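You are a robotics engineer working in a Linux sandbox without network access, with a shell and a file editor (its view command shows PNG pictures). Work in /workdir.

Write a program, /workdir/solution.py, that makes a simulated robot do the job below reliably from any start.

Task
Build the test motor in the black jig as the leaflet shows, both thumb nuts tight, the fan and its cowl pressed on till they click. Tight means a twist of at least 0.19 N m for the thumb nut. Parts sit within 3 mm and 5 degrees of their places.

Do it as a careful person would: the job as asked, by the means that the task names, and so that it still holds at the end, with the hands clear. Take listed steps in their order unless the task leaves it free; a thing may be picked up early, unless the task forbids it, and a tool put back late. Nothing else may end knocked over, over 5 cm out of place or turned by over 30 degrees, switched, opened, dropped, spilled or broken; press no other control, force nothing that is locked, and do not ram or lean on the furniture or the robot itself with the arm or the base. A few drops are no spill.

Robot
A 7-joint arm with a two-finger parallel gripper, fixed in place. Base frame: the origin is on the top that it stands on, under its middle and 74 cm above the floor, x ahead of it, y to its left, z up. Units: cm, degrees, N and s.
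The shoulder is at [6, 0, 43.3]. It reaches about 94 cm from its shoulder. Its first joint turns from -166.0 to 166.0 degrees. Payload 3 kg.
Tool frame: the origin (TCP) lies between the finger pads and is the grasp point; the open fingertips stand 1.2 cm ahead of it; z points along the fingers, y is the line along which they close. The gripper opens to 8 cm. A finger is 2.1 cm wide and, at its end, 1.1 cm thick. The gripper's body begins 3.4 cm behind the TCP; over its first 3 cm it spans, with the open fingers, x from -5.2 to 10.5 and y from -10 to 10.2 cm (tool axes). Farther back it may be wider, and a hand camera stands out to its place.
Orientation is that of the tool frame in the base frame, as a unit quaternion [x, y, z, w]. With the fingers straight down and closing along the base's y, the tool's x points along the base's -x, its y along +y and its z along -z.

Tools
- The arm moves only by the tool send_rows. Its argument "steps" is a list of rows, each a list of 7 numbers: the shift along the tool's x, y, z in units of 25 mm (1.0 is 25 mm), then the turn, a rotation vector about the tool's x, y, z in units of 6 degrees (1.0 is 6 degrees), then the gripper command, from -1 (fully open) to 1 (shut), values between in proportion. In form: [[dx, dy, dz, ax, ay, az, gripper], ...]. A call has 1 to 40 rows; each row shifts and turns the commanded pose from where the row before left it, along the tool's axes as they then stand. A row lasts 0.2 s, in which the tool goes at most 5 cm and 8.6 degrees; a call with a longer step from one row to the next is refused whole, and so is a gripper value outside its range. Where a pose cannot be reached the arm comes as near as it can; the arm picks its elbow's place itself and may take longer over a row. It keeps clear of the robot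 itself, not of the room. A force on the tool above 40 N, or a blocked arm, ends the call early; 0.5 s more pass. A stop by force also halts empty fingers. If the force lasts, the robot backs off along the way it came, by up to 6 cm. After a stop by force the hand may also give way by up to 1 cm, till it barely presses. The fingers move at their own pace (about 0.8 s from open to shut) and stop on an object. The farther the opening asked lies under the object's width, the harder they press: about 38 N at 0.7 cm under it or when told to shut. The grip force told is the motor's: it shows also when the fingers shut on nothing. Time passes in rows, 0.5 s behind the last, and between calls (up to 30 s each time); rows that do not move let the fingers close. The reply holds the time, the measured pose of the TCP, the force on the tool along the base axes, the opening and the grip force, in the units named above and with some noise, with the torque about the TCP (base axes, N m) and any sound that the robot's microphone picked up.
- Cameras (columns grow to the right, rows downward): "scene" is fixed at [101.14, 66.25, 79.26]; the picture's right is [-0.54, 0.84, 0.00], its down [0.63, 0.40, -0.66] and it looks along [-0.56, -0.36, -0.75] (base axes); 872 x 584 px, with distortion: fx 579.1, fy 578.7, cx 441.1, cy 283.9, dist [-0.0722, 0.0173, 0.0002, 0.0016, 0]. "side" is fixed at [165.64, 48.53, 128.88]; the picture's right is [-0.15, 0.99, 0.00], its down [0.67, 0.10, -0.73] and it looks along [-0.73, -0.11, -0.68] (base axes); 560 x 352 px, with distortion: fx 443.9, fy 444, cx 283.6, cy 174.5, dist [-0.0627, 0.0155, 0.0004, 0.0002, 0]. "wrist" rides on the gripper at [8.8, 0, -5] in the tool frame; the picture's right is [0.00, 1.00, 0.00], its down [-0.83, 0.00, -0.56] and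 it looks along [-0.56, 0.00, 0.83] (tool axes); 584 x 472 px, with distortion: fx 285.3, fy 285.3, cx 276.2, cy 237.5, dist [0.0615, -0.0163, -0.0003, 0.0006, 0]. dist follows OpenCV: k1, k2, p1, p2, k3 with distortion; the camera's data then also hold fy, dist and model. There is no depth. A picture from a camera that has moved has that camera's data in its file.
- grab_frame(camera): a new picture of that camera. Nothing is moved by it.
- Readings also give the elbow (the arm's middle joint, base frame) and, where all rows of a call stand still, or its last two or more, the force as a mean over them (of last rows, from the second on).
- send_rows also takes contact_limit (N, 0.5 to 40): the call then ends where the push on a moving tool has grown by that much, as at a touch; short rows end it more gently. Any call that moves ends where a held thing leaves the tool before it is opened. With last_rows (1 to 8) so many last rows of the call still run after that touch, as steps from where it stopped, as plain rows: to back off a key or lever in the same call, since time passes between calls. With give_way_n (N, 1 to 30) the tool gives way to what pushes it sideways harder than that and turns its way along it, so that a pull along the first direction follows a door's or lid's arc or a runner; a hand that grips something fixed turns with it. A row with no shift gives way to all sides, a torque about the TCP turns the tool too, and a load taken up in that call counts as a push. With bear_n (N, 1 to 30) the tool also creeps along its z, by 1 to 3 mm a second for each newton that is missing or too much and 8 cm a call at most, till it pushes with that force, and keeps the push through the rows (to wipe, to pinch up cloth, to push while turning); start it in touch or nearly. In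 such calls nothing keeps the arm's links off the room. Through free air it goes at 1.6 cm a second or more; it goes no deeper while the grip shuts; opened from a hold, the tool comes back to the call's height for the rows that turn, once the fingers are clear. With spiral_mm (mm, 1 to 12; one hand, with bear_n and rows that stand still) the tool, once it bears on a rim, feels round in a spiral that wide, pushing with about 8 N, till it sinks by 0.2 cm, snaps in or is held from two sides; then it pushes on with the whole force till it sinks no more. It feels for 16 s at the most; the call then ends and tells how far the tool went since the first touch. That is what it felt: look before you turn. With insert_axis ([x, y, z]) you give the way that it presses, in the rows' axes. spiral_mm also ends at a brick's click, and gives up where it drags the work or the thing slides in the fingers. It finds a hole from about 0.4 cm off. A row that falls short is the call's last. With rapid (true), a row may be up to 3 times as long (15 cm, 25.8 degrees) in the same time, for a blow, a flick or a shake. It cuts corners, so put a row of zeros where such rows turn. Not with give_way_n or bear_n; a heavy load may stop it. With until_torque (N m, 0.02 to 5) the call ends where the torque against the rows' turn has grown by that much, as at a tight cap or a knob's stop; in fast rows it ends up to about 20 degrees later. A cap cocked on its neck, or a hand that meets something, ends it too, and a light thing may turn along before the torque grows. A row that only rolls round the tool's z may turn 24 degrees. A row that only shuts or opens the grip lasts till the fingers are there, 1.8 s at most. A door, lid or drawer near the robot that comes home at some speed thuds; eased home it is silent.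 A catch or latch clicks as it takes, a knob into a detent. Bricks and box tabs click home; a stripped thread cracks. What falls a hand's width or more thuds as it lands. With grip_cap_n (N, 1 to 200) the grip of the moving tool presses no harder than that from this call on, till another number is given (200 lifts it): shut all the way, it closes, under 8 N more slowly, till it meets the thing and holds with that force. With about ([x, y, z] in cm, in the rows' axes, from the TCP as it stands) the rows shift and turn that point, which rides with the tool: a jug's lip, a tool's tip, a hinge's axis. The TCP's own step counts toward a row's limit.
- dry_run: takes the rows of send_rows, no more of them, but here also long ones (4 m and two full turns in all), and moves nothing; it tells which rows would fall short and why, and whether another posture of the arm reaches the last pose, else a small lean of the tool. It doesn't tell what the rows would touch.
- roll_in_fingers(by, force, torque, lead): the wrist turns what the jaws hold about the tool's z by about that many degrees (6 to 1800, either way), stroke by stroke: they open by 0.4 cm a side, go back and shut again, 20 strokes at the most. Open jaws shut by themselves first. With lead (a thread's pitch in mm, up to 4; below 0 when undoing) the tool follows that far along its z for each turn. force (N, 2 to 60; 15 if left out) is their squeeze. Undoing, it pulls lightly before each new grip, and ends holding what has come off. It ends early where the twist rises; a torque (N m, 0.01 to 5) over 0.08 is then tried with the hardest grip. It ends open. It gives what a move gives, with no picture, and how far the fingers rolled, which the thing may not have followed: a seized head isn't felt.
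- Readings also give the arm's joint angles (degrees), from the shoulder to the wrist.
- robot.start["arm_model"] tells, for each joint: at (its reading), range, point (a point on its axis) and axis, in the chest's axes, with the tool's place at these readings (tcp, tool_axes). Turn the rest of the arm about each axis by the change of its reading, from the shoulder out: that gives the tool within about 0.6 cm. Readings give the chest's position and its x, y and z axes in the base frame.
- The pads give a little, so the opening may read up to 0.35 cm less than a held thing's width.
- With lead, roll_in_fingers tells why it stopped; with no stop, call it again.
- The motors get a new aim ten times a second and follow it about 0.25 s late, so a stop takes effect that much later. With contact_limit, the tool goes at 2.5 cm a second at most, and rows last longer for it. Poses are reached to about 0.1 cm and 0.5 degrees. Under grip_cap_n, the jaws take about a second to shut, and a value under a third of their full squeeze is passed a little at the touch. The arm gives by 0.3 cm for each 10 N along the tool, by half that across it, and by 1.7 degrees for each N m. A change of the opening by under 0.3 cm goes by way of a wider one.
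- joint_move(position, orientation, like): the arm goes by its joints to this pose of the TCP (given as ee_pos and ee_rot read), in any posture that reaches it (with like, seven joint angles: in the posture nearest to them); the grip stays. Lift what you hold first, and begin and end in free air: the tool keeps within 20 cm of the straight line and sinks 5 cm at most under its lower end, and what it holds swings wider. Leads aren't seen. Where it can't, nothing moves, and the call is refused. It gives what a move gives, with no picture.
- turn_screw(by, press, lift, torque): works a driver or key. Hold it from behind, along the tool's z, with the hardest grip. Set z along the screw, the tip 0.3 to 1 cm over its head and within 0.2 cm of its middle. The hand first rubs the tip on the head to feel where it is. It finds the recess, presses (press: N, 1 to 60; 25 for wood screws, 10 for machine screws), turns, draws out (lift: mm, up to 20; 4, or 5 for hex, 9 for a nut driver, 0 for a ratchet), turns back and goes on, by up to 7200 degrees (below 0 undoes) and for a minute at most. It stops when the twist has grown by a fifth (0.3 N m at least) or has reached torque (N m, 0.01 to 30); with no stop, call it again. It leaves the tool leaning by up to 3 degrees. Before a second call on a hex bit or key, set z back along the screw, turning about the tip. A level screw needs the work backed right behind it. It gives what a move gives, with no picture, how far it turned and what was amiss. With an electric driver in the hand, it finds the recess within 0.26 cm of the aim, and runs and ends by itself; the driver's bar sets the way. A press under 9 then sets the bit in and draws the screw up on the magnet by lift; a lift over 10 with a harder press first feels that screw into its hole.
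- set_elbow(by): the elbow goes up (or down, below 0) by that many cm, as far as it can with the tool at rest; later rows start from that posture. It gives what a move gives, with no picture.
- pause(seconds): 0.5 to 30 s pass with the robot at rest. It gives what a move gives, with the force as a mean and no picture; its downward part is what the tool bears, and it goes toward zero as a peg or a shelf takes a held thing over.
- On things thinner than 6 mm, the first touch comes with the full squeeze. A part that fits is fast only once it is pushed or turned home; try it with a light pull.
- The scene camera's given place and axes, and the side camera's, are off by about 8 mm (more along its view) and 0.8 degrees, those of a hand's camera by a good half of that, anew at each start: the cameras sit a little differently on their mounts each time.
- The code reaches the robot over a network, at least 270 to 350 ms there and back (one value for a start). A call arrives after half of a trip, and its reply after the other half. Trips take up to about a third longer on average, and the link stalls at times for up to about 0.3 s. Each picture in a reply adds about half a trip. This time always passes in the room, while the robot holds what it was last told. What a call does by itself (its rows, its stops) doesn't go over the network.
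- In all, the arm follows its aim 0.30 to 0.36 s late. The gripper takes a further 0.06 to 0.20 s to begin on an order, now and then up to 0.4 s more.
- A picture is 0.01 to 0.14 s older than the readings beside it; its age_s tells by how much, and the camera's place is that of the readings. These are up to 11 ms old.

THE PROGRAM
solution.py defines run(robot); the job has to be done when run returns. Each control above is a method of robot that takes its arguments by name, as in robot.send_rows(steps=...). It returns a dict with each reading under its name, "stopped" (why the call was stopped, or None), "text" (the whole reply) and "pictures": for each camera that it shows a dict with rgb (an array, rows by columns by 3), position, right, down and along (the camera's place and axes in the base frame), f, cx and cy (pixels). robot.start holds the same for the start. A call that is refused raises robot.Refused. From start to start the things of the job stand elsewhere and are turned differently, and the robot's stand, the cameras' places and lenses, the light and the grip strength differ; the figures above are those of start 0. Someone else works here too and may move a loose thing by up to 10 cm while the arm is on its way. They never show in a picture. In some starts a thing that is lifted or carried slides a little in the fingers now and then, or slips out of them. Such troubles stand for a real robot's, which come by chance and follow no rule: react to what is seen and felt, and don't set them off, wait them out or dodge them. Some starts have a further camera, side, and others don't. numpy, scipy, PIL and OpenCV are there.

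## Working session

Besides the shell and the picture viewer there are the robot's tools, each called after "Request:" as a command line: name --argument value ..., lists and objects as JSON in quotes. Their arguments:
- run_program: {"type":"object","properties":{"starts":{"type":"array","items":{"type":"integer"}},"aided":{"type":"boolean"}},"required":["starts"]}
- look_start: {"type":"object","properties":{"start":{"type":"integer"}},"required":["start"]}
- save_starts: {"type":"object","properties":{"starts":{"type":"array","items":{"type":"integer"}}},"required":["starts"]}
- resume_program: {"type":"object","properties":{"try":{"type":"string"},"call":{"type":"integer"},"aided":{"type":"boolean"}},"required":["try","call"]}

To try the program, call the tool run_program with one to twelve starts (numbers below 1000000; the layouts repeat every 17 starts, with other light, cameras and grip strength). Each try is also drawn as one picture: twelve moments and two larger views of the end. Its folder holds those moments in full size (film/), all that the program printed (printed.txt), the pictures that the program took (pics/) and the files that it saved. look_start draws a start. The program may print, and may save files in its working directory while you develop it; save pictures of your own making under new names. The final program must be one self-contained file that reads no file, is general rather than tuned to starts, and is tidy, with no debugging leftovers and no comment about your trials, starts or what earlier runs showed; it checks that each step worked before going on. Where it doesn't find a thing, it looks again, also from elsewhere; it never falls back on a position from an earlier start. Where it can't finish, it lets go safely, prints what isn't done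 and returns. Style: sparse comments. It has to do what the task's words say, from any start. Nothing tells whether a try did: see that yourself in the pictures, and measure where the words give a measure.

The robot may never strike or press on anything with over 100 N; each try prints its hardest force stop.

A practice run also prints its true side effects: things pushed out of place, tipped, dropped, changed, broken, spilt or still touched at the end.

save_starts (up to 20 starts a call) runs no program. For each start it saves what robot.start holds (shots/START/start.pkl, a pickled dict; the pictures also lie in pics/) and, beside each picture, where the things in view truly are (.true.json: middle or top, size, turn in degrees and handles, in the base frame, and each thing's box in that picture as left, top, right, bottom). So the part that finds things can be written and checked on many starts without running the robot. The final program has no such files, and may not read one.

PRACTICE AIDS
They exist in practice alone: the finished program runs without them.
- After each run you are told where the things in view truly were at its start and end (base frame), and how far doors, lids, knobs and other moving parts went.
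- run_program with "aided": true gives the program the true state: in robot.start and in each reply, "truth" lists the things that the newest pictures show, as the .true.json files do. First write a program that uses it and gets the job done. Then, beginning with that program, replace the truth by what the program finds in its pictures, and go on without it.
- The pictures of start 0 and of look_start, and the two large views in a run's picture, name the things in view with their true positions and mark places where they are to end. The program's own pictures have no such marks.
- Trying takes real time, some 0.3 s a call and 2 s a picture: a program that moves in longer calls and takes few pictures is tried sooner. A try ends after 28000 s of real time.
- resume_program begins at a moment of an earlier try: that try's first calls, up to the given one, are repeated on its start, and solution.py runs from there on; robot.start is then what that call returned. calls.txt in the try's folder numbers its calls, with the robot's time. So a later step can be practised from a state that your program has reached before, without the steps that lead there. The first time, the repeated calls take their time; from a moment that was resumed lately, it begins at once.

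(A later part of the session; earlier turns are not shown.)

View /workdir/v/a.png

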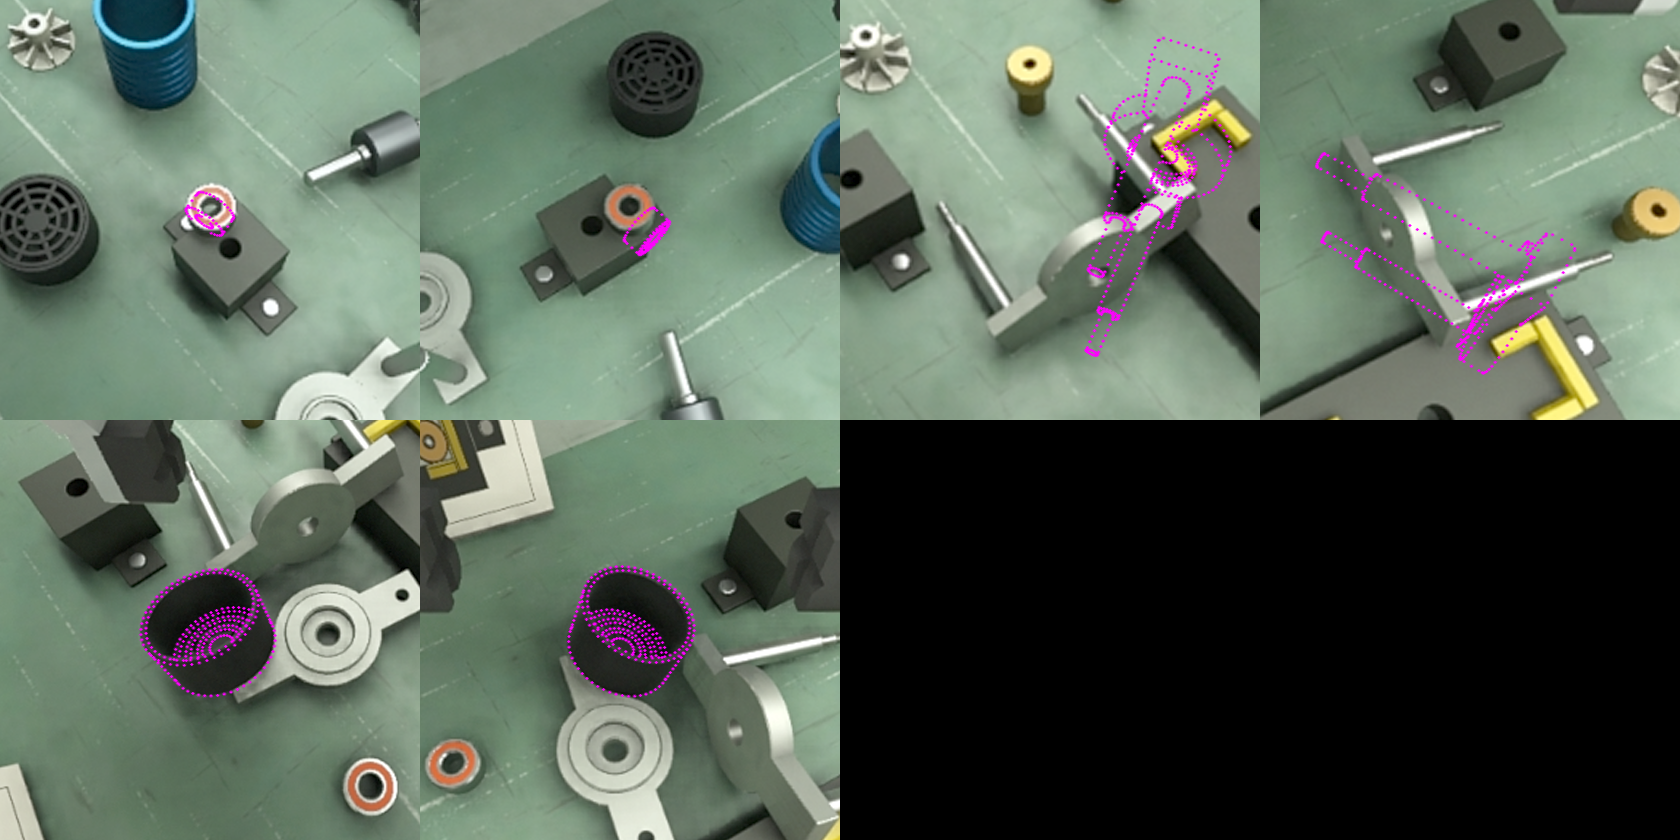

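```bash
cd /workdir && ls && wc -l src/*.py && cat mk.sh
```

```text
__pycache__
armstart.pkl
bench.py
cal.pkl
cases.pkl
cases.py
dev.py
drop.py
e1.py
e2.py
e3.py
e4.py
edit.py
fit0.py
found.pkl
geo.py
jigs.pkl
leaf.pkl
lib0.py
main0.py
main1.py
main2.py
main3.py
main4.py
mk.sh
mont.py
mount15.pkl
pics
plans.py
runs
shots
show.py
solution.py
src
src_v1
src_v2
start0
stop.py
summ.sh
t1.py
t10.py
t11.py
t12.py
t13.py
t14.py
t15.py
t16.py
t17.py
t18.py
t19.py
t2.py
t20.py
t21.py
t22.py
t23.py
t24.py
t25.py
t26.py
t27.py
t28.py
t29.py
t3.py
t30.py
t31.py
t32.py
t33.py
t34.py
t35.py
t36.py
t37.py
t38.py
t4.py
t5.py
t6.py
t7.py
t8.py
t9.py
v
worlds.pkl
   80 src/a_base.py
   86 src/b_find.py
   98 src/b_fit.py
  183 src/b_see.py
  137 src/b_shapes.py
  127 src/c_kin.py
  203 src/d_room.py
  175 src/e_plan.py
  261 src/f_sight.py
  404 src/g_job.py
   88 src/x_dev.py
 1842 total
#!/bin/bash
# ./mk.sh -> dev build (logging); ./mk.sh final -> clean build; ./mk.sh extra.py -> dev build + extra
cd /workdir; cat src/a_base.py src/b_see.py src/b_shapes.py src/b_fit.py src/b_find.py src/c_kin.py src/d_room.py src/e_plan.py src/f_sight.py src/g_job.py > solution.py
if [ "$1" != final ]; then cat src/x_dev.py "$@" >> solution.py; fi; python3 -m py_compile solution.py
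```

```bash
cd /workdir && cat src/a_base.py src/b_shapes.py
```

```text
"""Builds the test motor in its jig, in the order of the leaflet. Units: cm, degrees, N."""
from collections import namedtuple
from contextlib import contextmanager, suppress
from copy import copy
from functools import lru_cache
from itertools import product

import cv2
import numpy as np
from scipy.optimize import least_squares
from scipy.spatial.transform import Rotation

UP = np.array([0.0, 0.0, 1.0])


class Failed(Exception):
    """A step that did not work."""


def vec(*values):
    return np.array(values, float)


def norm(v):
    return np.linalg.norm(v, axis=-1)


def wrap(angle, period=360):
    return (angle + period / 2) % period - period / 2


def heading(v):
    return np.degrees(np.arctan2(v[1], v[0]))


def level(yaw):
    return vec(np.cos(np.radians(yaw)), np.sin(np.radians(yaw)), 0)


def turn(rotvec):
    return Rotation.from_rotvec(rotvec, degrees=True).as_matrix()


def rotvec(matrix):
    return Rotation.from_matrix(matrix).as_rotvec(degrees=True)


def frame(position=(0, 0, 0), rotation=np.eye(3)):
    pose = np.eye(4)
    pose[:3, :3], pose[:3, 3] = rotation, position
    return pose


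def upright(x, y, z=0.0, yaw=0.0):
    return frame((x, y, z), turn(UP * yaw))


def hand_at(position, yaw, lean=0.0):
    """Fingers down, the camera looking towards yaw; lean swings the fingertips that way."""
    return frame(position, turn(UP * yaw) @ turn((0, 180 - lean, 0)))


def shifted(pose, shift):
    return frame(pose[:3, 3] + shift, pose[:3, :3])


def raised(pose, height):
    return shifted(pose, UP * height)


def inverse(pose):
    return frame(-pose[:3, :3].T @ pose[:3, 3], pose[:3, :3].T)


def carry(pose, points):
    return points @ np.swapaxes(pose[..., :3, :3], -1, -2) + pose[..., None, :3, 3]


def tilt_of(pose):
    return np.degrees(np.arccos(np.clip(pose[2, 2], -1, 1)))


def both_ends(*items):
    return [(*item[:-1], side * item[-1]) for item in items for side in (-1, 1)]


def mirrored(*boxes):
    return [np.sort(np.array(box) * (sx, sy, 1), 0) for box in boxes for sx in (-1, 1)
            for sy in ((-1, 1) if box[0][1] > 0 else (1,))]


def ring(radius, z, count=8):
    return np.array([level(angle) * radius + UP * z for angle in np.arange(count) * 360 / count])


def fourfold(*points):
    return np.array([(sx * x, sy * y, z) for x, y, z in points for sx in (-1, 1) for sy in (-1, 1)])


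STUD = 4.6
SHAPES = {
    "jig": Shape(
        boxes=[((-7.5, -3.5, 0), (7.5, 3.5, 3))], circles=[(0.8, 3)], period=180,
        spots=[("yellow", fourfold((6.25, 0.6, 3.6), (6.25, 1.6, 3.6), (5.1, 1.7, 3.6), (4.1, 1.7, 3.6))),
               ("grey", fourfold((2, 1, 3), (2, 2.8, 3), (6, 2.9, 3)))]),
    "block": Shape(
        boxes=[((-2.2, -2.2, 0), (2.2, 2.2, 3.5))] + mirrored(((2.2, -1.1, 0), (4.4, 1.1, 0.4))), circles=[(0.6, 3.5)], period=180,
        spots=[("grey", ring(1.9, 3.3), ring(1.9, 0.3)), ("not black", ring(5, 2)),
               ("grey", fourfold((1.9, 1.9, 3.3), (4, 0.7, 0.4)))]),
    "leaflet": Shape(
        boxes=[((-21, 0, 0), (21, 0.1, 29.7))], period=360, rest=frame((0, 0, 0.6), turn((-30, 0, 0))),
        spots=[("white", [(x, 0, z) for x in np.linspace(-19, 19, 9) for z in np.linspace(2, 28, 6)]),
               ("edge", [(x, 0, z) for x in np.linspace(-20, 20, 9) for z in (0, 29.7)],
                [(x, 0, z) for x in (-21, 21) for z in range(3, 28, 4)])]),
    "front shield": Shape(
        tubes=[(0.62, 1.4, 0, 0.75), (1.4, 2.84, 0, 1.0), (1.4, 1.6, 1.0, 1.25)]
        + both_ends((0, 0.55, 1.0, 7.2, STUD), (0, 0.3, 7.2, 9.4, STUD)),
        boxes=mirrored(((2.5, -1.2, 0), (5.7, 1.2, 1.0))), period=180,
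        spots=[("pale", ring(2.3, 1)), ("not pale", ring(3.8, 0.5)), ("pale", fourfold((3.5, 0.8, 1), (5.3, 0.8, 1)))]),
    "bearing": Shape(
        tubes=[(0.58, 1.27, 0.03, 1.18)], circles=[(0.78, 1.2), (1.08, 1.2)],
        spots=[("orange", ring(0.9, 1.2)), ("not orange", ring(2, 1.2))]),
    "stator": Shape(
        tubes=[(1.78, 2.28, 0.6, 4.38), (1.8, 2.2, 4.38, 4.96), (1.8, 2.15, 0.04, 0.6)],
        spots=[("copper", ring(2, 4.8)), ("dark", ring(0.7, 4.6))]),
    "rotor": Shape(
        tubes=[(0, 0.5, 0, 10), (0, 1.54, 4.0, 6.8), (0, 0.74, 3.2, 7.62), (0, 0.33, 10, 11.22)],
        spots=[("grey", ring(1.15, 6.85)), ("edge", ring(1.55, 6.85), ring(0.6, 7.65, 4), ring(0.35, 11.3, 4)),
               ("not black", ring(2.4, 5.4))]),
    "housing": Shape(tubes=[(2.4, 2.8, 0, 6.2)], spots=[("blue", ring(2.6, 6), ring(2.6, 3))]),
    "rear shield": Shape(
        tubes=[(0.62, 2.85, 0.3, 1.3), (2.2, 2.5, 1.3, 1.6)],
        boxes=mirrored(((2.5, -1.2, 0.3), (5.7, 1.2, 1.28))), period=180,
        circles=both_ends((0.37, 1.28, STUD), (0.37, 0.28, STUD)) + [(1.3, 0), (2.35, 0)],
        spots=[("pale", ring(1.8, 1.3)), ("not pale", ring(3.8, 0.8)), ("pale", fourfold((3.5, 0.8, 1.3), (5.3, 0.8, 1.3)))]),
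    "nut": Shape(
        tubes=[(0.37, 1.22, 2.06, 2.97), (0.37, 0.8, 0, 2.06)],
        spots=[("yellow", ring(0.85, 2.7), ring(0.5, 0.8, 4)), ("not yellow", ring(2.2, 2))]),
    "fan": Shape(
        tubes=[(0.37, 0.8, 0.2, 2), (0.37, 2.1, 0, 0.2)],
        spots=[("grey", ring(1.7, 0.3), ring(0.58, 2, 4)), ("not grey", ring(2.8, 0.3))]),
    "cowl": Shape(
        tubes=[(2.6, 2.84, 0, 2.96), (0, 2.6, 2.84, 2.96)], circles=product((0.66, 1.06, 1.32, 1.68, 1.95, 2.3), (2.8, 3)),
        spots=[("grey", ring(2.5, 2.8), ring(2.5, 0.3)), ("not black", ring(3.7, 1.5)), ("edge", ring(1.5, 3), ring(2.4, 3))]),
}
SHAPES.update({
    "jig fittings": Shape(boxes=mirrored(((5.7, -2.1, 3), (6.7, 2.1, 3.7)), ((3.6, 1.25, 3), (5.7, 2.1, 3.7)),
                                         ((7.5, -1.4, 0), (10.5, 1.4, 0.6)))),
    "stand": Shape(boxes=[((-20, -12.9, 6.7), (14.65, 21.7, 10.25)), ((-20, 11.5, 10), (-9, 22.5, 120))],
                   tubes=[(0, 10.8, 0, 7), (0, 8.5, 10, 48, 6), (0, 10, 10, 24, -2)]),
    "leaflet room": Shape(boxes=[((-22, -1, -2), (22, 20, 30.7))]),
    "motor": Shape(tubes=[(0, 2.9, 3, 13)] + both_ends((0, 1.25, 3, 14.2, STUD))),
    "wall": Shape(boxes=[((-70, 45, 0), (70, 55, 110))]),
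    "unseen": Shape(boxes=[((-50, -18, 0), (50, 32, 11.5))]),
})

# The colours that a dropped part shows from any side, at its heart and further out, and the ways it may lie.
Tumble = namedtuple("Tumble", "heart outer absent rotations")
TUMBLES = {
    "front shield": Tumble(("pale", ring(2, 0.5)), ("pale", fourfold((3.5, 0.7, 0.5), (5.2, 0.7, 0.5))), "pale",
                           [(107, 0, 0), (0, 95, 0)]),
    "bearing": Tumble(("edge", ring(0.9, 0.6)), ("edge", ring(1.25, 0.1), ring(1.25, 1.1)), "orange", [(0, 90, 0)]),
    "stator": Tumble(("grey", ring(1.4, 2), ring(1.4, 3)), ("copper", ring(1, 0.3), ring(1, 4.7)), "black", [(0, 90, 0)]),
    "rotor": Tumble(("grey", ring(1, 5), ring(1, 5.8)), ("edge", *(ring(0.4, z, 4) for z in (0.5, 2, 8.5, 10))), "black",
                    [(0, 90, 0)]),
    "housing": Tumble(("blue", ring(2, 3.1)), ("blue", ring(2.4, 0.6), ring(2.4, 5.6)), "blue", [(0, 90, 0)]),
    "rear shield": Tumble(("pale", ring(1.8, 0.8)), ("pale", fourfold((3.5, 0.8, 0.8), (5.3, 0.8, 0.8))), "pale",
                          [(0, 180, 0)]),
    "nut": Tumble(("yellow", ring(0.55, 1.5)), ("yellow", ring(0.85, 2.5), ring(0.55, 0.5)), "yellow", [(0, 78, 0), (0, 180, 0)]),
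    "fan": Tumble(("grey", ring(0.6, 0.8)), ("grey", ring(1.7, 0.1)), "grey", [(0, 138, 0), (0, 180, 0)]),
    "cowl": Tumble(("grey", ring(2.5, 1.5)), ("grey", ring(2.5, 0.4), ring(2.5, 2.6)), "black", [(0, 90, 0), (0, 180, 0)]),
}


def tumbled(shape, tumble, rotation):
    """The shape as it shows when it lies turned."""
    look = copy(shape)
    points = (shape.lines[:, :3] - shape.middle) @ rotation.T
    look.rest = frame(-UP * points[:, 2].min() - rotation @ shape.middle, rotation)
    look.period = shape.period if abs(rotation[2, 2]) > 0.999 else 360
    heart, outer = ((colour, np.vstack(spots)) for colour, *spots in (tumble.heart, tumble.outer))
    sides, core = ring(1, 0), heart[1].mean(0)
    tight = sides * ((points @ sides.T).max(0) + 0.9)[:, None]
    wide = sides * (norm(shape.lines[:, :3] - core).max() + 0.5)
    look.spots = [heart, ("not " + tumble.absent, wide @ rotation + core),
                  outer, ("not " + tumble.absent, tight @ rotation + shape.middle)]
    return look


LOOKS = {kind: [SHAPES[kind]] + [tumbled(SHAPES[kind], tumble, turn(rotation)) for rotation in tumble.rotations]
         for kind, tumble in TUMBLES.items()}


class Thing:
    def __init__(self, kind, pose=None, loose=False):
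        self.kind, self.shape, self.pose, self.loose = kind, SHAPES[kind], pose, loose

    @property
    def standing(self):
        return tilt_of(self.pose) < 10

    @property
    def middle(self):
        return carry(self.pose, self.shape.middle[None])[0]

    def local(self, points):
        return (points - self.pose[:3, 3]) @ self.pose[:3, :3]


def gaps(things, points, far=12.0, hollow=False):
    """The distance of each point from the nearest of the things, up to far."""
    gap = np.full(points.shape[:-1], far)
    for thing in things:
        near = norm(points - thing.middle) < thing.shape.reach + far
        if near.any():
            gap[near] = np.minimum(gap[near], thing.shape.gap(thing.local(points[near]), hollow))
    return gap
```

```bash
cd /workdir && cat src/b_see.py src/b_fit.py src/b_find.py
```

```text
# ---------------------------------------------------------------- pictures

# Lowest and highest warmth, greenness and lightness, as logarithms against the mat's.
COLOURS = {
    "mat": ((-0.15, -0.08, -9), (0.15, 0.2, 0.7)),
    "pale": ((0.0, -0.3, -0.6), (0.3, -0.115, 9)),
    "grey": ((-0.15, -0.35, -9), (0.2, -0.1, 9)),
    "dark": ((-0.2, -0.45, -9), (1.5, 0.1, -0.7)),
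    "black": ((-0.15, -0.35, -9), (0.2, -0.1, -0.05)),
    "white": ((-0.05, -0.3, 0.25), (0.35, -0.13, 9)),
    "blue": ((-9, -0.1, -9), (-0.55, 0.4, 9)),
    "yellow": ((0.3, -0.1, -9), (9, 0.6, 9)),
    "copper": ((0.4, -0.3, -9), (9, -0.08, 9)),
    "orange": ((0.3, -9, -9), (9, -0.22, 9)),
}
COLOUR_BLUR = 0.12, 0.045, 0.35


def strength(change, brightness):
    return np.clip(change / brightness / 0.12 - 0.3, 0, 1)


class View:
    """A picture with the pose of its camera (x right, y down, z ahead)."""

    def __init__(self, picture):
        self.rgb = np.ascontiguousarray(picture["rgb"])
        self.smooth = cv2.GaussianBlur(self.rgb.astype(np.float32), (0, 0), 0.6)
        axes = np.array([picture["right"], picture["down"], picture["along"]], float).T
        self.pose = frame(picture["position"], turn(rotvec(axes)))
        self.focal = vec(picture["f"], picture.get("fy", picture["f"]))
        self.centre = vec(picture["cx"], picture["cy"])
        self.dist = vec(*picture.get("dist", [0] * 5))
        self.size = vec(*self.rgb.shape[1::-1])
        self.free = np.full(self.rgb.shape[:2], 255, np.uint8)
        self.hand = None
        self.maps = {}

    @property
    def eye(self):
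        return self.pose[:3, 3]

    def project(self, points, pose=None):
        pose = self.pose if pose is None else pose
        local = (points - pose[:3, 3]) @ pose[:3, :3]
        x, y = np.moveaxis(np.clip(local[..., :2] / np.maximum(local[..., 2:], 1e-3), -1.7, 1.7), -1, 0)
        k1, k2, p1, p2, k3 = self.dist
        r = x * x + y * y
        bend = 1 + r * (k1 + r * (k2 + r * k3))
        return np.stack([x * bend + 2 * p1 * x * y + p2 * (r + 2 * x * x),
                         y * bend + 2 * p2 * x * y + p1 * (r + 2 * y * y)], -1) * self.focal + self.centre

    def rays(self, pixels):
        lens = vec((self.focal[0], 0, self.centre[0]), (0, self.focal[1], self.centre[1]), (0, 0, 1))
        flat = cv2.undistortPoints(np.array(pixels, float).reshape(-1, 1, 2), lens, self.dist)[:, 0]
        return np.c_[flat, np.ones(len(flat))] @ self.pose[:3, :3].T

    def on_level(self, pixels, height):
        rays = self.rays(pixels)
        return self.eye + rays * (height - self.eye[2]) / rays[:, 2:]

    def shows(self, pixels):
        column, row = np.moveaxis(np.clip(pixels, 0, self.size - 1).astype(int), -1, 0)
        return ((pixels > 3) & (pixels < self.size - 4)).all(-1) & (self.free[row, column] > 0)

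    def sample(self, pixels, image=None):
        image = self.smooth if image is None else image
        count = pixels.size // 2
        grid = np.resize(pixels.astype(np.float32), (count // 256 + 1, 256, 2))
        values = cv2.remap(image, grid, None, cv2.INTER_LINEAR, borderMode=cv2.BORDER_REPLICATE)
        return values.reshape(-1, *image.shape[2:])[:count].reshape(pixels.shape[:-1] + image.shape[2:])

    def colour(self, name):
        """How well each pixel fits a colour, from 0 to 1."""
        if not self.maps:
            red, green, blue = np.moveaxis(np.log(self.smooth + 6), -1, 0)
            tones = np.array([red - blue, green - (red + blue) / 2, (red + green + blue) / 3])
            plain = np.vstack([tones[:, (abs(tones[0]) < 0.3) & (green > 4)].T[::7], (0, 0.2, 4.7)])
            mat = plain[plain[:, 1] >= 0.72 * np.percentile(plain[:, 1], 95)]
            tones -= np.median(mat, 0).astype(np.float32)[:, None, None]
            tones[1] -= 0.12 * np.clip(-1.4 - tones[2], 0, 1)  # the darkest places count as grey
            self.maps["tones"] = tones
            change = np.hypot(*(norm(np.gradient(self.smooth, axis=axis)) for axis in (0, 1)))
            self.maps["edge"] = cv2.dilate(strength(change, norm(self.smooth) + 25), np.ones((3, 3)))
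        if name.startswith("not ") and name not in self.maps:
            self.maps[name] = np.maximum(self.colour("mat"), 1 - self.colour(name[4:]))
        if name not in self.maps:
            beyond = [np.maximum(low - tone, tone - high) / blur
                      for tone, low, high, blur in zip(self.maps["tones"], *COLOURS[name], COLOUR_BLUR)]
            self.maps[name] = np.clip(1 - np.max(beyond, 0), 0, 1)
        return self.maps[name]

    def crossings(self, points, tangents, reach):
        """Scans across an edge at each point: its pixel, its normal, and the change and level of colour on the way."""
        pixels = self.project(points)
        along = self.project(points + 0.01 * tangents) - pixels
        along /= norm(along)[:, None] + 1e-9
        across = along[:, ::-1] * (-1, 1)
        line = pixels[:, None] + np.arange(-reach - 0.5, reach + 0.6, 0.25)[:, None] * across[:, None]
        colours = sum(self.sample(line + k * along[:, None]) for k in (-1, 0, 1)) / 3
        return pixels, across, norm(colours[:, 4:] - colours[:, :-4]), norm(colours[:, 2:-2]) + 25


# ---------------------------------------------------------------- shapes

def box_gap(points, low, high):
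    out = np.maximum(low - points, points - high)
    return norm(np.maximum(out, 0)) + np.minimum(out.max(-1), 0)


class Shape:
    """Tubes (inner and outer radius, foot, top, x), boxes (two corners) and drawn circles (radius, z, x).

    Spots are pairs of a colour and the points where it shows."""

    def __init__(self, tubes=(), boxes=(), circles=(), spots=(), period=0, rest=np.eye(4)):
        self.spots = [(colour, np.vstack(points)) for colour, *points in spots]
        self.period, self.rest = period, rest
        self.tubes = np.array([(*tube, 0)[:5] for tube in tubes], float).reshape(-1, 5)
        self.boxes = np.array(boxes, float).reshape(-1, 2, 3)
        circles = [(*circle, 0)[:3] for circle in circles]
        for inner, outer, foot, top, x in self.tubes:
            circles += [(r, z, x) for r in (inner, outer) for z in (foot, top) if r > 0]
        lines = []
        for radius, z, x in circles:
            angle = np.linspace(0, 2 * np.pi, int(14 + 14 * radius), endpoint=False)
            cos, sin = np.cos(angle), np.sin(angle)
            lines.append(np.c_[x + radius * cos, radius * sin, 0 * cos + z, -sin, cos, 0 * cos])
        for corners in self.boxes:
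            for axis in range(3):
                for side in range(4):
                    start = corners[np.insert([side % 2, side // 2], axis, 0), range(3)]
                    lines.append(self.line(start, np.eye(3)[axis], corners[1, axis] - corners[0, axis]))
        self.lines = np.vstack(lines)
        self.radius = norm(self.lines[:, :2]).max()
        self.height = self.lines[:, 2].max()
        self.middle = (self.lines[:, :3].min(0) + self.lines[:, :3].max(0)) / 2
        self.reach = norm(self.lines[:, :3] - self.middle).max()

    @staticmethod
    def line(start, direction, length):
        count = int(length / 0.3)
        steps = (np.arange(count) + 0.5) * length / max(count, 1)
        return np.c_[start + steps[:, None] * direction, np.tile(direction, (count, 1))]

    def blocks(self, eye, points, skin=0.03):
        """Which points it hides from the eye, both in its own frame."""
        ray = points - eye
        ray[abs(ray) < 1e-9] = 1e-9
        hidden = np.zeros(len(points), bool)
        for inner, outer, foot, top, x in self.tubes:
            ends = (vec(foot - skin / 3, top - skin)[:, None] - eye[2]) / ray[:, 2]
            first, last = np.clip(ends.min(0), 0, 1), np.clip(ends.max(0), 0, 1)
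            start, flat = eye[:2] - (x, 0), ray[:, :2]
            nearest = np.clip(-flat @ start / (flat ** 2).sum(1), first, last)
            radii = norm(start + np.array([nearest, first, last])[..., None] * flat)
            hidden |= (last > first) & (radii[0] < outer - skin) & (radii[1:].max(0) > inner + skin * (inner > 0))
        for low, high in self.boxes:
            ends = (np.array([low + skin, high - skin])[:, None] - eye) / ray
            hidden |= np.maximum(ends.min(0).max(1), 0) < np.minimum(ends.max(0).min(1), 1)
        return hidden

    def gap(self, points, hollow=False):
        """The distance of points in its own frame from it, with the tubes taken as solid unless asked."""
        gaps = [box_gap(points, low, high) for low, high in self.boxes]
        for inner, outer, foot, top, x in self.tubes:
            flat = np.stack([np.hypot(points[..., 0] - x, points[..., 1]), points[..., 2]], -1)
            gaps.append(box_gap(flat, (inner * hollow or -outer, foot), (outer, top)))
        return np.min(gaps, 0)

    def outline(self, eye):
        """Points and tangents of the edges that the eye sees, in its own frame."""
        lines = [self.lines]
        for _, outer, foot, top, x in self.tubes:
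            towards = eye - (x, 0, 0)
            if norm(towards[:2]) > outer + 0.5:
                spread = np.degrees(np.arccos(outer / norm(towards[:2])))
                lines += [self.line(level(heading(towards) + side * spread) * outer + (x, 0, foot), UP, top - foot)
                          for side in (-1, 1)]
        lines = np.vstack(lines)
        return lines[~self.blocks(eye, lines[:, :3])]


# ---------------------------------------------------------------- fitting shapes to edges

def nudged(pose, change):
    return pose @ frame(change[:3], turn(change[3:6]))


def behind(things, eye, points):
    hidden = np.zeros(len(points), bool)
    rays = (points - eye) / norm(points - eye)[:, None]
    for thing in things:
        middle = thing.middle - eye
        near = middle @ middle - (rays @ middle) ** 2 < thing.shape.reach ** 2
        if near.any():
            hidden[near] |= thing.shape.blocks(thing.local(eye), thing.local(points[near]))
    return hidden


def visible_edges(shape, pose, view, hidden):
    lines = shape.outline(carry(inverse(pose), view.eye[None])[0])
    points = carry(pose, lines[:, :3])
    return lines[view.shows(view.project(points)) & ~behind(hidden, view.eye, points)]


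def nearest_edges(change, brightness, reach):
    """For each scan, how far off its clearest edge lies in pixels, and how clear that is."""
    left, middle, right = change[:, :-2], change[:, 1:-1], change[:, 2:]
    steps = np.arange(-reach + 0.25, reach - 0.2, 0.25)
    middle_peaks = middle * ((middle >= left) & (middle > right))
    pick = np.arange(len(change)), (middle_peaks / brightness[:, 1:-1] * np.exp(-0.85 * (steps / reach) ** 2)).argmax(1)
    bend = np.minimum(left[pick] - 2 * middle[pick] + right[pick], -1e-6)
    offset = steps[pick[1]] + 0.25 * np.clip(0.5 * (left[pick] - right[pick]) / bend, -1, 1)
    return offset, strength(middle_peaks[pick], brightness[:, 1:-1][pick])


def best_trial(slope, change, brightness, reach):
    """Of many moves within the slack, the one that puts the most points on edges."""
    trials = np.random.default_rng(0).uniform(-1, 1, (min(30 ** len(slope), 3000), len(slope)))
    merit = np.tanh(change / brightness / 0.2)
    merit = np.pad(merit, ((0, 0), (1, 1)), constant_values=merit.mean())
    index = np.clip((trials @ slope + reach) * 4 + 1.5, 0, merit.shape[1] - 1).astype(int)
    return trials[merit[np.arange(len(merit)), index].mean(1).argmax()]


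def fit(shape, pose, views, slack, hidden=(), reaches=(12, 3, 2, 1.5), mount_slack=0, rest=None):
    """Moves a shape, within slack along and about the axes it has before rest, till it lies on the pictures' edges.

    Gives the pose, the share of the edges that were found, and the change of the camera on its mount."""
    rest = shape.rest if rest is None else rest
    scale = np.r_[slack, np.zeros(6) + mount_slack]
    free, cameras = np.flatnonzero(scale), [view.pose for view in views]
    x = np.zeros(12)

    def placed(x):
        return nudged(pose @ inverse(rest), x * scale) @ rest

    def moved(x):
        place, mount = placed(x), nudged(np.eye(4), (x * scale)[6:])
        seen = [view.project(carry(place, lines[:, :3]), camera @ mount) for view, camera, lines in zip(views, cameras, edges)]
        return dot(np.vstack(seen) - pixels, normals)

    for reach in reaches:
        place = placed(x)
        edges = [visible_edges(shape, place, view, hidden) for view in views]
        if sum(map(len, edges)) < 12:
            return pose, 0.0, np.eye(4)
        scans = [view.crossings(carry(place, lines[:, :3]), lines[:, 3:] @ place[:3, :3].T, reach)
                 for view, lines in zip(views, edges)]
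        pixels, normals, change, brightness = map(np.vstack, zip(*scans))
        slope = np.array([moved(x + 1e-3 * np.eye(12)[i]) / 1e-3 for i in free])
        offset, weight = nearest_edges(change, brightness, reach)
        if reach > 8:
            x[free] += best_trial(slope, change, brightness, reach)
            continue
        step = np.zeros(len(free))
        for _ in range(6):
            trust = weight / (1 + ((step @ slope - offset) / (0.25 * reach)) ** 2)
            step = np.linalg.solve(slope * trust @ slope.T + np.eye(len(free)), slope @ (trust * offset) - x[free])
        x[free] += step
        for view, camera in zip(views, cameras):
            view.pose = nudged(camera, (x * scale)[6:])
    support = np.mean(weight * (abs(moved(x) - offset) < 0.8))
    return placed(x), support, nudged(np.eye(4), (x * scale)[6:])


def refit(shape, pose, views, slack, hidden, reaches, rest=None):
    """A fit that also tries starts beyond its slack, for as long as they do better; gives the pose and its support."""
    rest = shape.rest if rest is None else rest
    hops = [sign * 1.4 * hop for hop in np.diag(slack) for sign in (-1, 1) if hop.max() > 0.4]
    best = fit(shape, pose, views, slack, hidden, reaches, rest=rest)
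    for bases in ([pose, best[0]], None, None):
        starts = [nudged(base @ inverse(rest), hop) @ rest for hop in hops for base in bases or best[:1]]
        other = max((fit(shape, start, views, slack, hidden, reaches, rest=rest) for start in starts), key=lambda found: found[1])
        if other[1] < best[1] + 0.05:
            break
        best = other
    return best[:2]


# ---------------------------------------------------------------- searching

def likeness(shape, poses, views, hidden=(), groups=None):
    """For each pose, how well the pictures show the shape's colours there; with three, the worst is left out."""
    middles = carry(poses, shape.spots[0][1].mean(0)[None])[:, 0]
    scores = np.full((len(views), len(poses)), np.nan)
    for score, view in zip(scores, views):
        seen = np.flatnonzero(view.shows(view.project(middles)))
        seen = seen[~behind(hidden, view.eye, middles[seen])]
        score[seen] = 1
        for colour, points in shape.spots[:groups]:
            seen = seen[score[seen] > 0.02]
            shares = view.sample(view.project(carry(poses[seen], points)), view.colour(colour))
            if colour.startswith("not "):
                shares = 0.3 + np.minimum(shares, np.roll(shares, len(points) // 2, 1))
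            score[seen] *= np.minimum(shares.mean(1), 1)
    count = np.isfinite(scores).sum(0)
    worst = np.where(count > 2, np.nan_to_num(scores, nan=1).min(0, initial=1), 0)
    return (np.nansum(scores, 0) - worst) / (count - (count > 2) + 0.3)


def grid(middle, length, width, step):
    """Places on the bench round a pose."""
    x, y = np.meshgrid(*(np.arange(-side / 2, side / 2 + 1e-6, step) for side in (length, width)))
    return carry(middle, np.c_[x.ravel(), y.ravel(), 0 * x.ravel()])


def spread(places, yaws, rest=np.eye(4)):
    poses = np.tile([upright(0, 0, 0, yaw) @ rest for yaw in yaws], (len(places), 1, 1, 1))
    poses[..., :3, 3] += places[:, None]
    return poses.reshape(-1, 4, 4)


def peaks(poses, scores, count, apart=3.0):
    found = []
    while len(found) < count and len(scores) and scores.max() > 0.05:
        found.append(poses[scores.argmax()])
        others = norm(poses[:, :2, 3] - found[-1][:2, 3]) > apart
        poses, scores = poses[others], scores[others]
    return found


def facing(views, point, hidden=()):
    """The views that show a point, the nearest first."""
    views = [view for view in views if view.shows(view.project(point)) and not behind(hidden, view.eye, point[None])[0]]
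    return sorted(views, key=lambda view: norm(view.eye - point))


Match = namedtuple("Match", "merit pose shape")
NO_MATCH = Match(0.0, None, None)


def best_match(matches):
    return max(matches, key=lambda match: match.merit, default=NO_MATCH)


def judge(shape, pose, support, views, hidden):
    """A match whose merit counts its edges, its colours and how little it runs into the bench or other things."""
    points = carry(pose, shape.lines[:, :3])
    clash = np.mean(np.minimum(gaps(hidden, points, 1.0, True), points[:, 2] + 0.1) < -0.3)
    return Match(support * likeness(shape, pose[None], views, hidden)[0] * max(1 - 3 * clash, 0), pose, shape)


def search(shape, places, views, hidden=(), count=5, yaws=None):
    """The best match for a shape that rests on one of the places."""
    if yaws is None:
        rough = likeness(shape, spread(places, [0], shape.rest), views, hidden, groups=2)
        places = places[np.argsort(-rough)[:min(1200, (rough > 0.08).sum())]]
        yaws = np.arange(0, shape.period or 1, 10)
    poses, found = spread(places, yaws, shape.rest), []
    for pose in peaks(poses, likeness(shape, poses, views, hidden), count):
        near = facing(views, carry(pose, shape.middle[None])[0], hidden)[:4]
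        pose, support, _ = fit(shape, pose, near, (0.8, 0.8, 0, 0, 0, 8 * (len(yaws) > 1)), hidden, (12, 2, 1.5))
        found.append(judge(shape, pose, support, near, hidden))
    return best_match(found)


def loosened(match, views, hidden):
    """A match after it was let rise and lean, as a thing does that rests on another."""
    shape = match.shape
    centred = shifted(shape.rest, -carry(shape.rest, shape.middle[None])[0])
    turns = 9 * ((abs(shape.rest[:3, 2]) < 0.99) | bool(len(shape.boxes)))
    pose, support = refit(shape, match.pose, views, (0.7, 0.7, 0.7, *turns), hidden, (24, 10, 3, 2, 1.5), centred)
    return judge(shape, pose, support, views, hidden)
```

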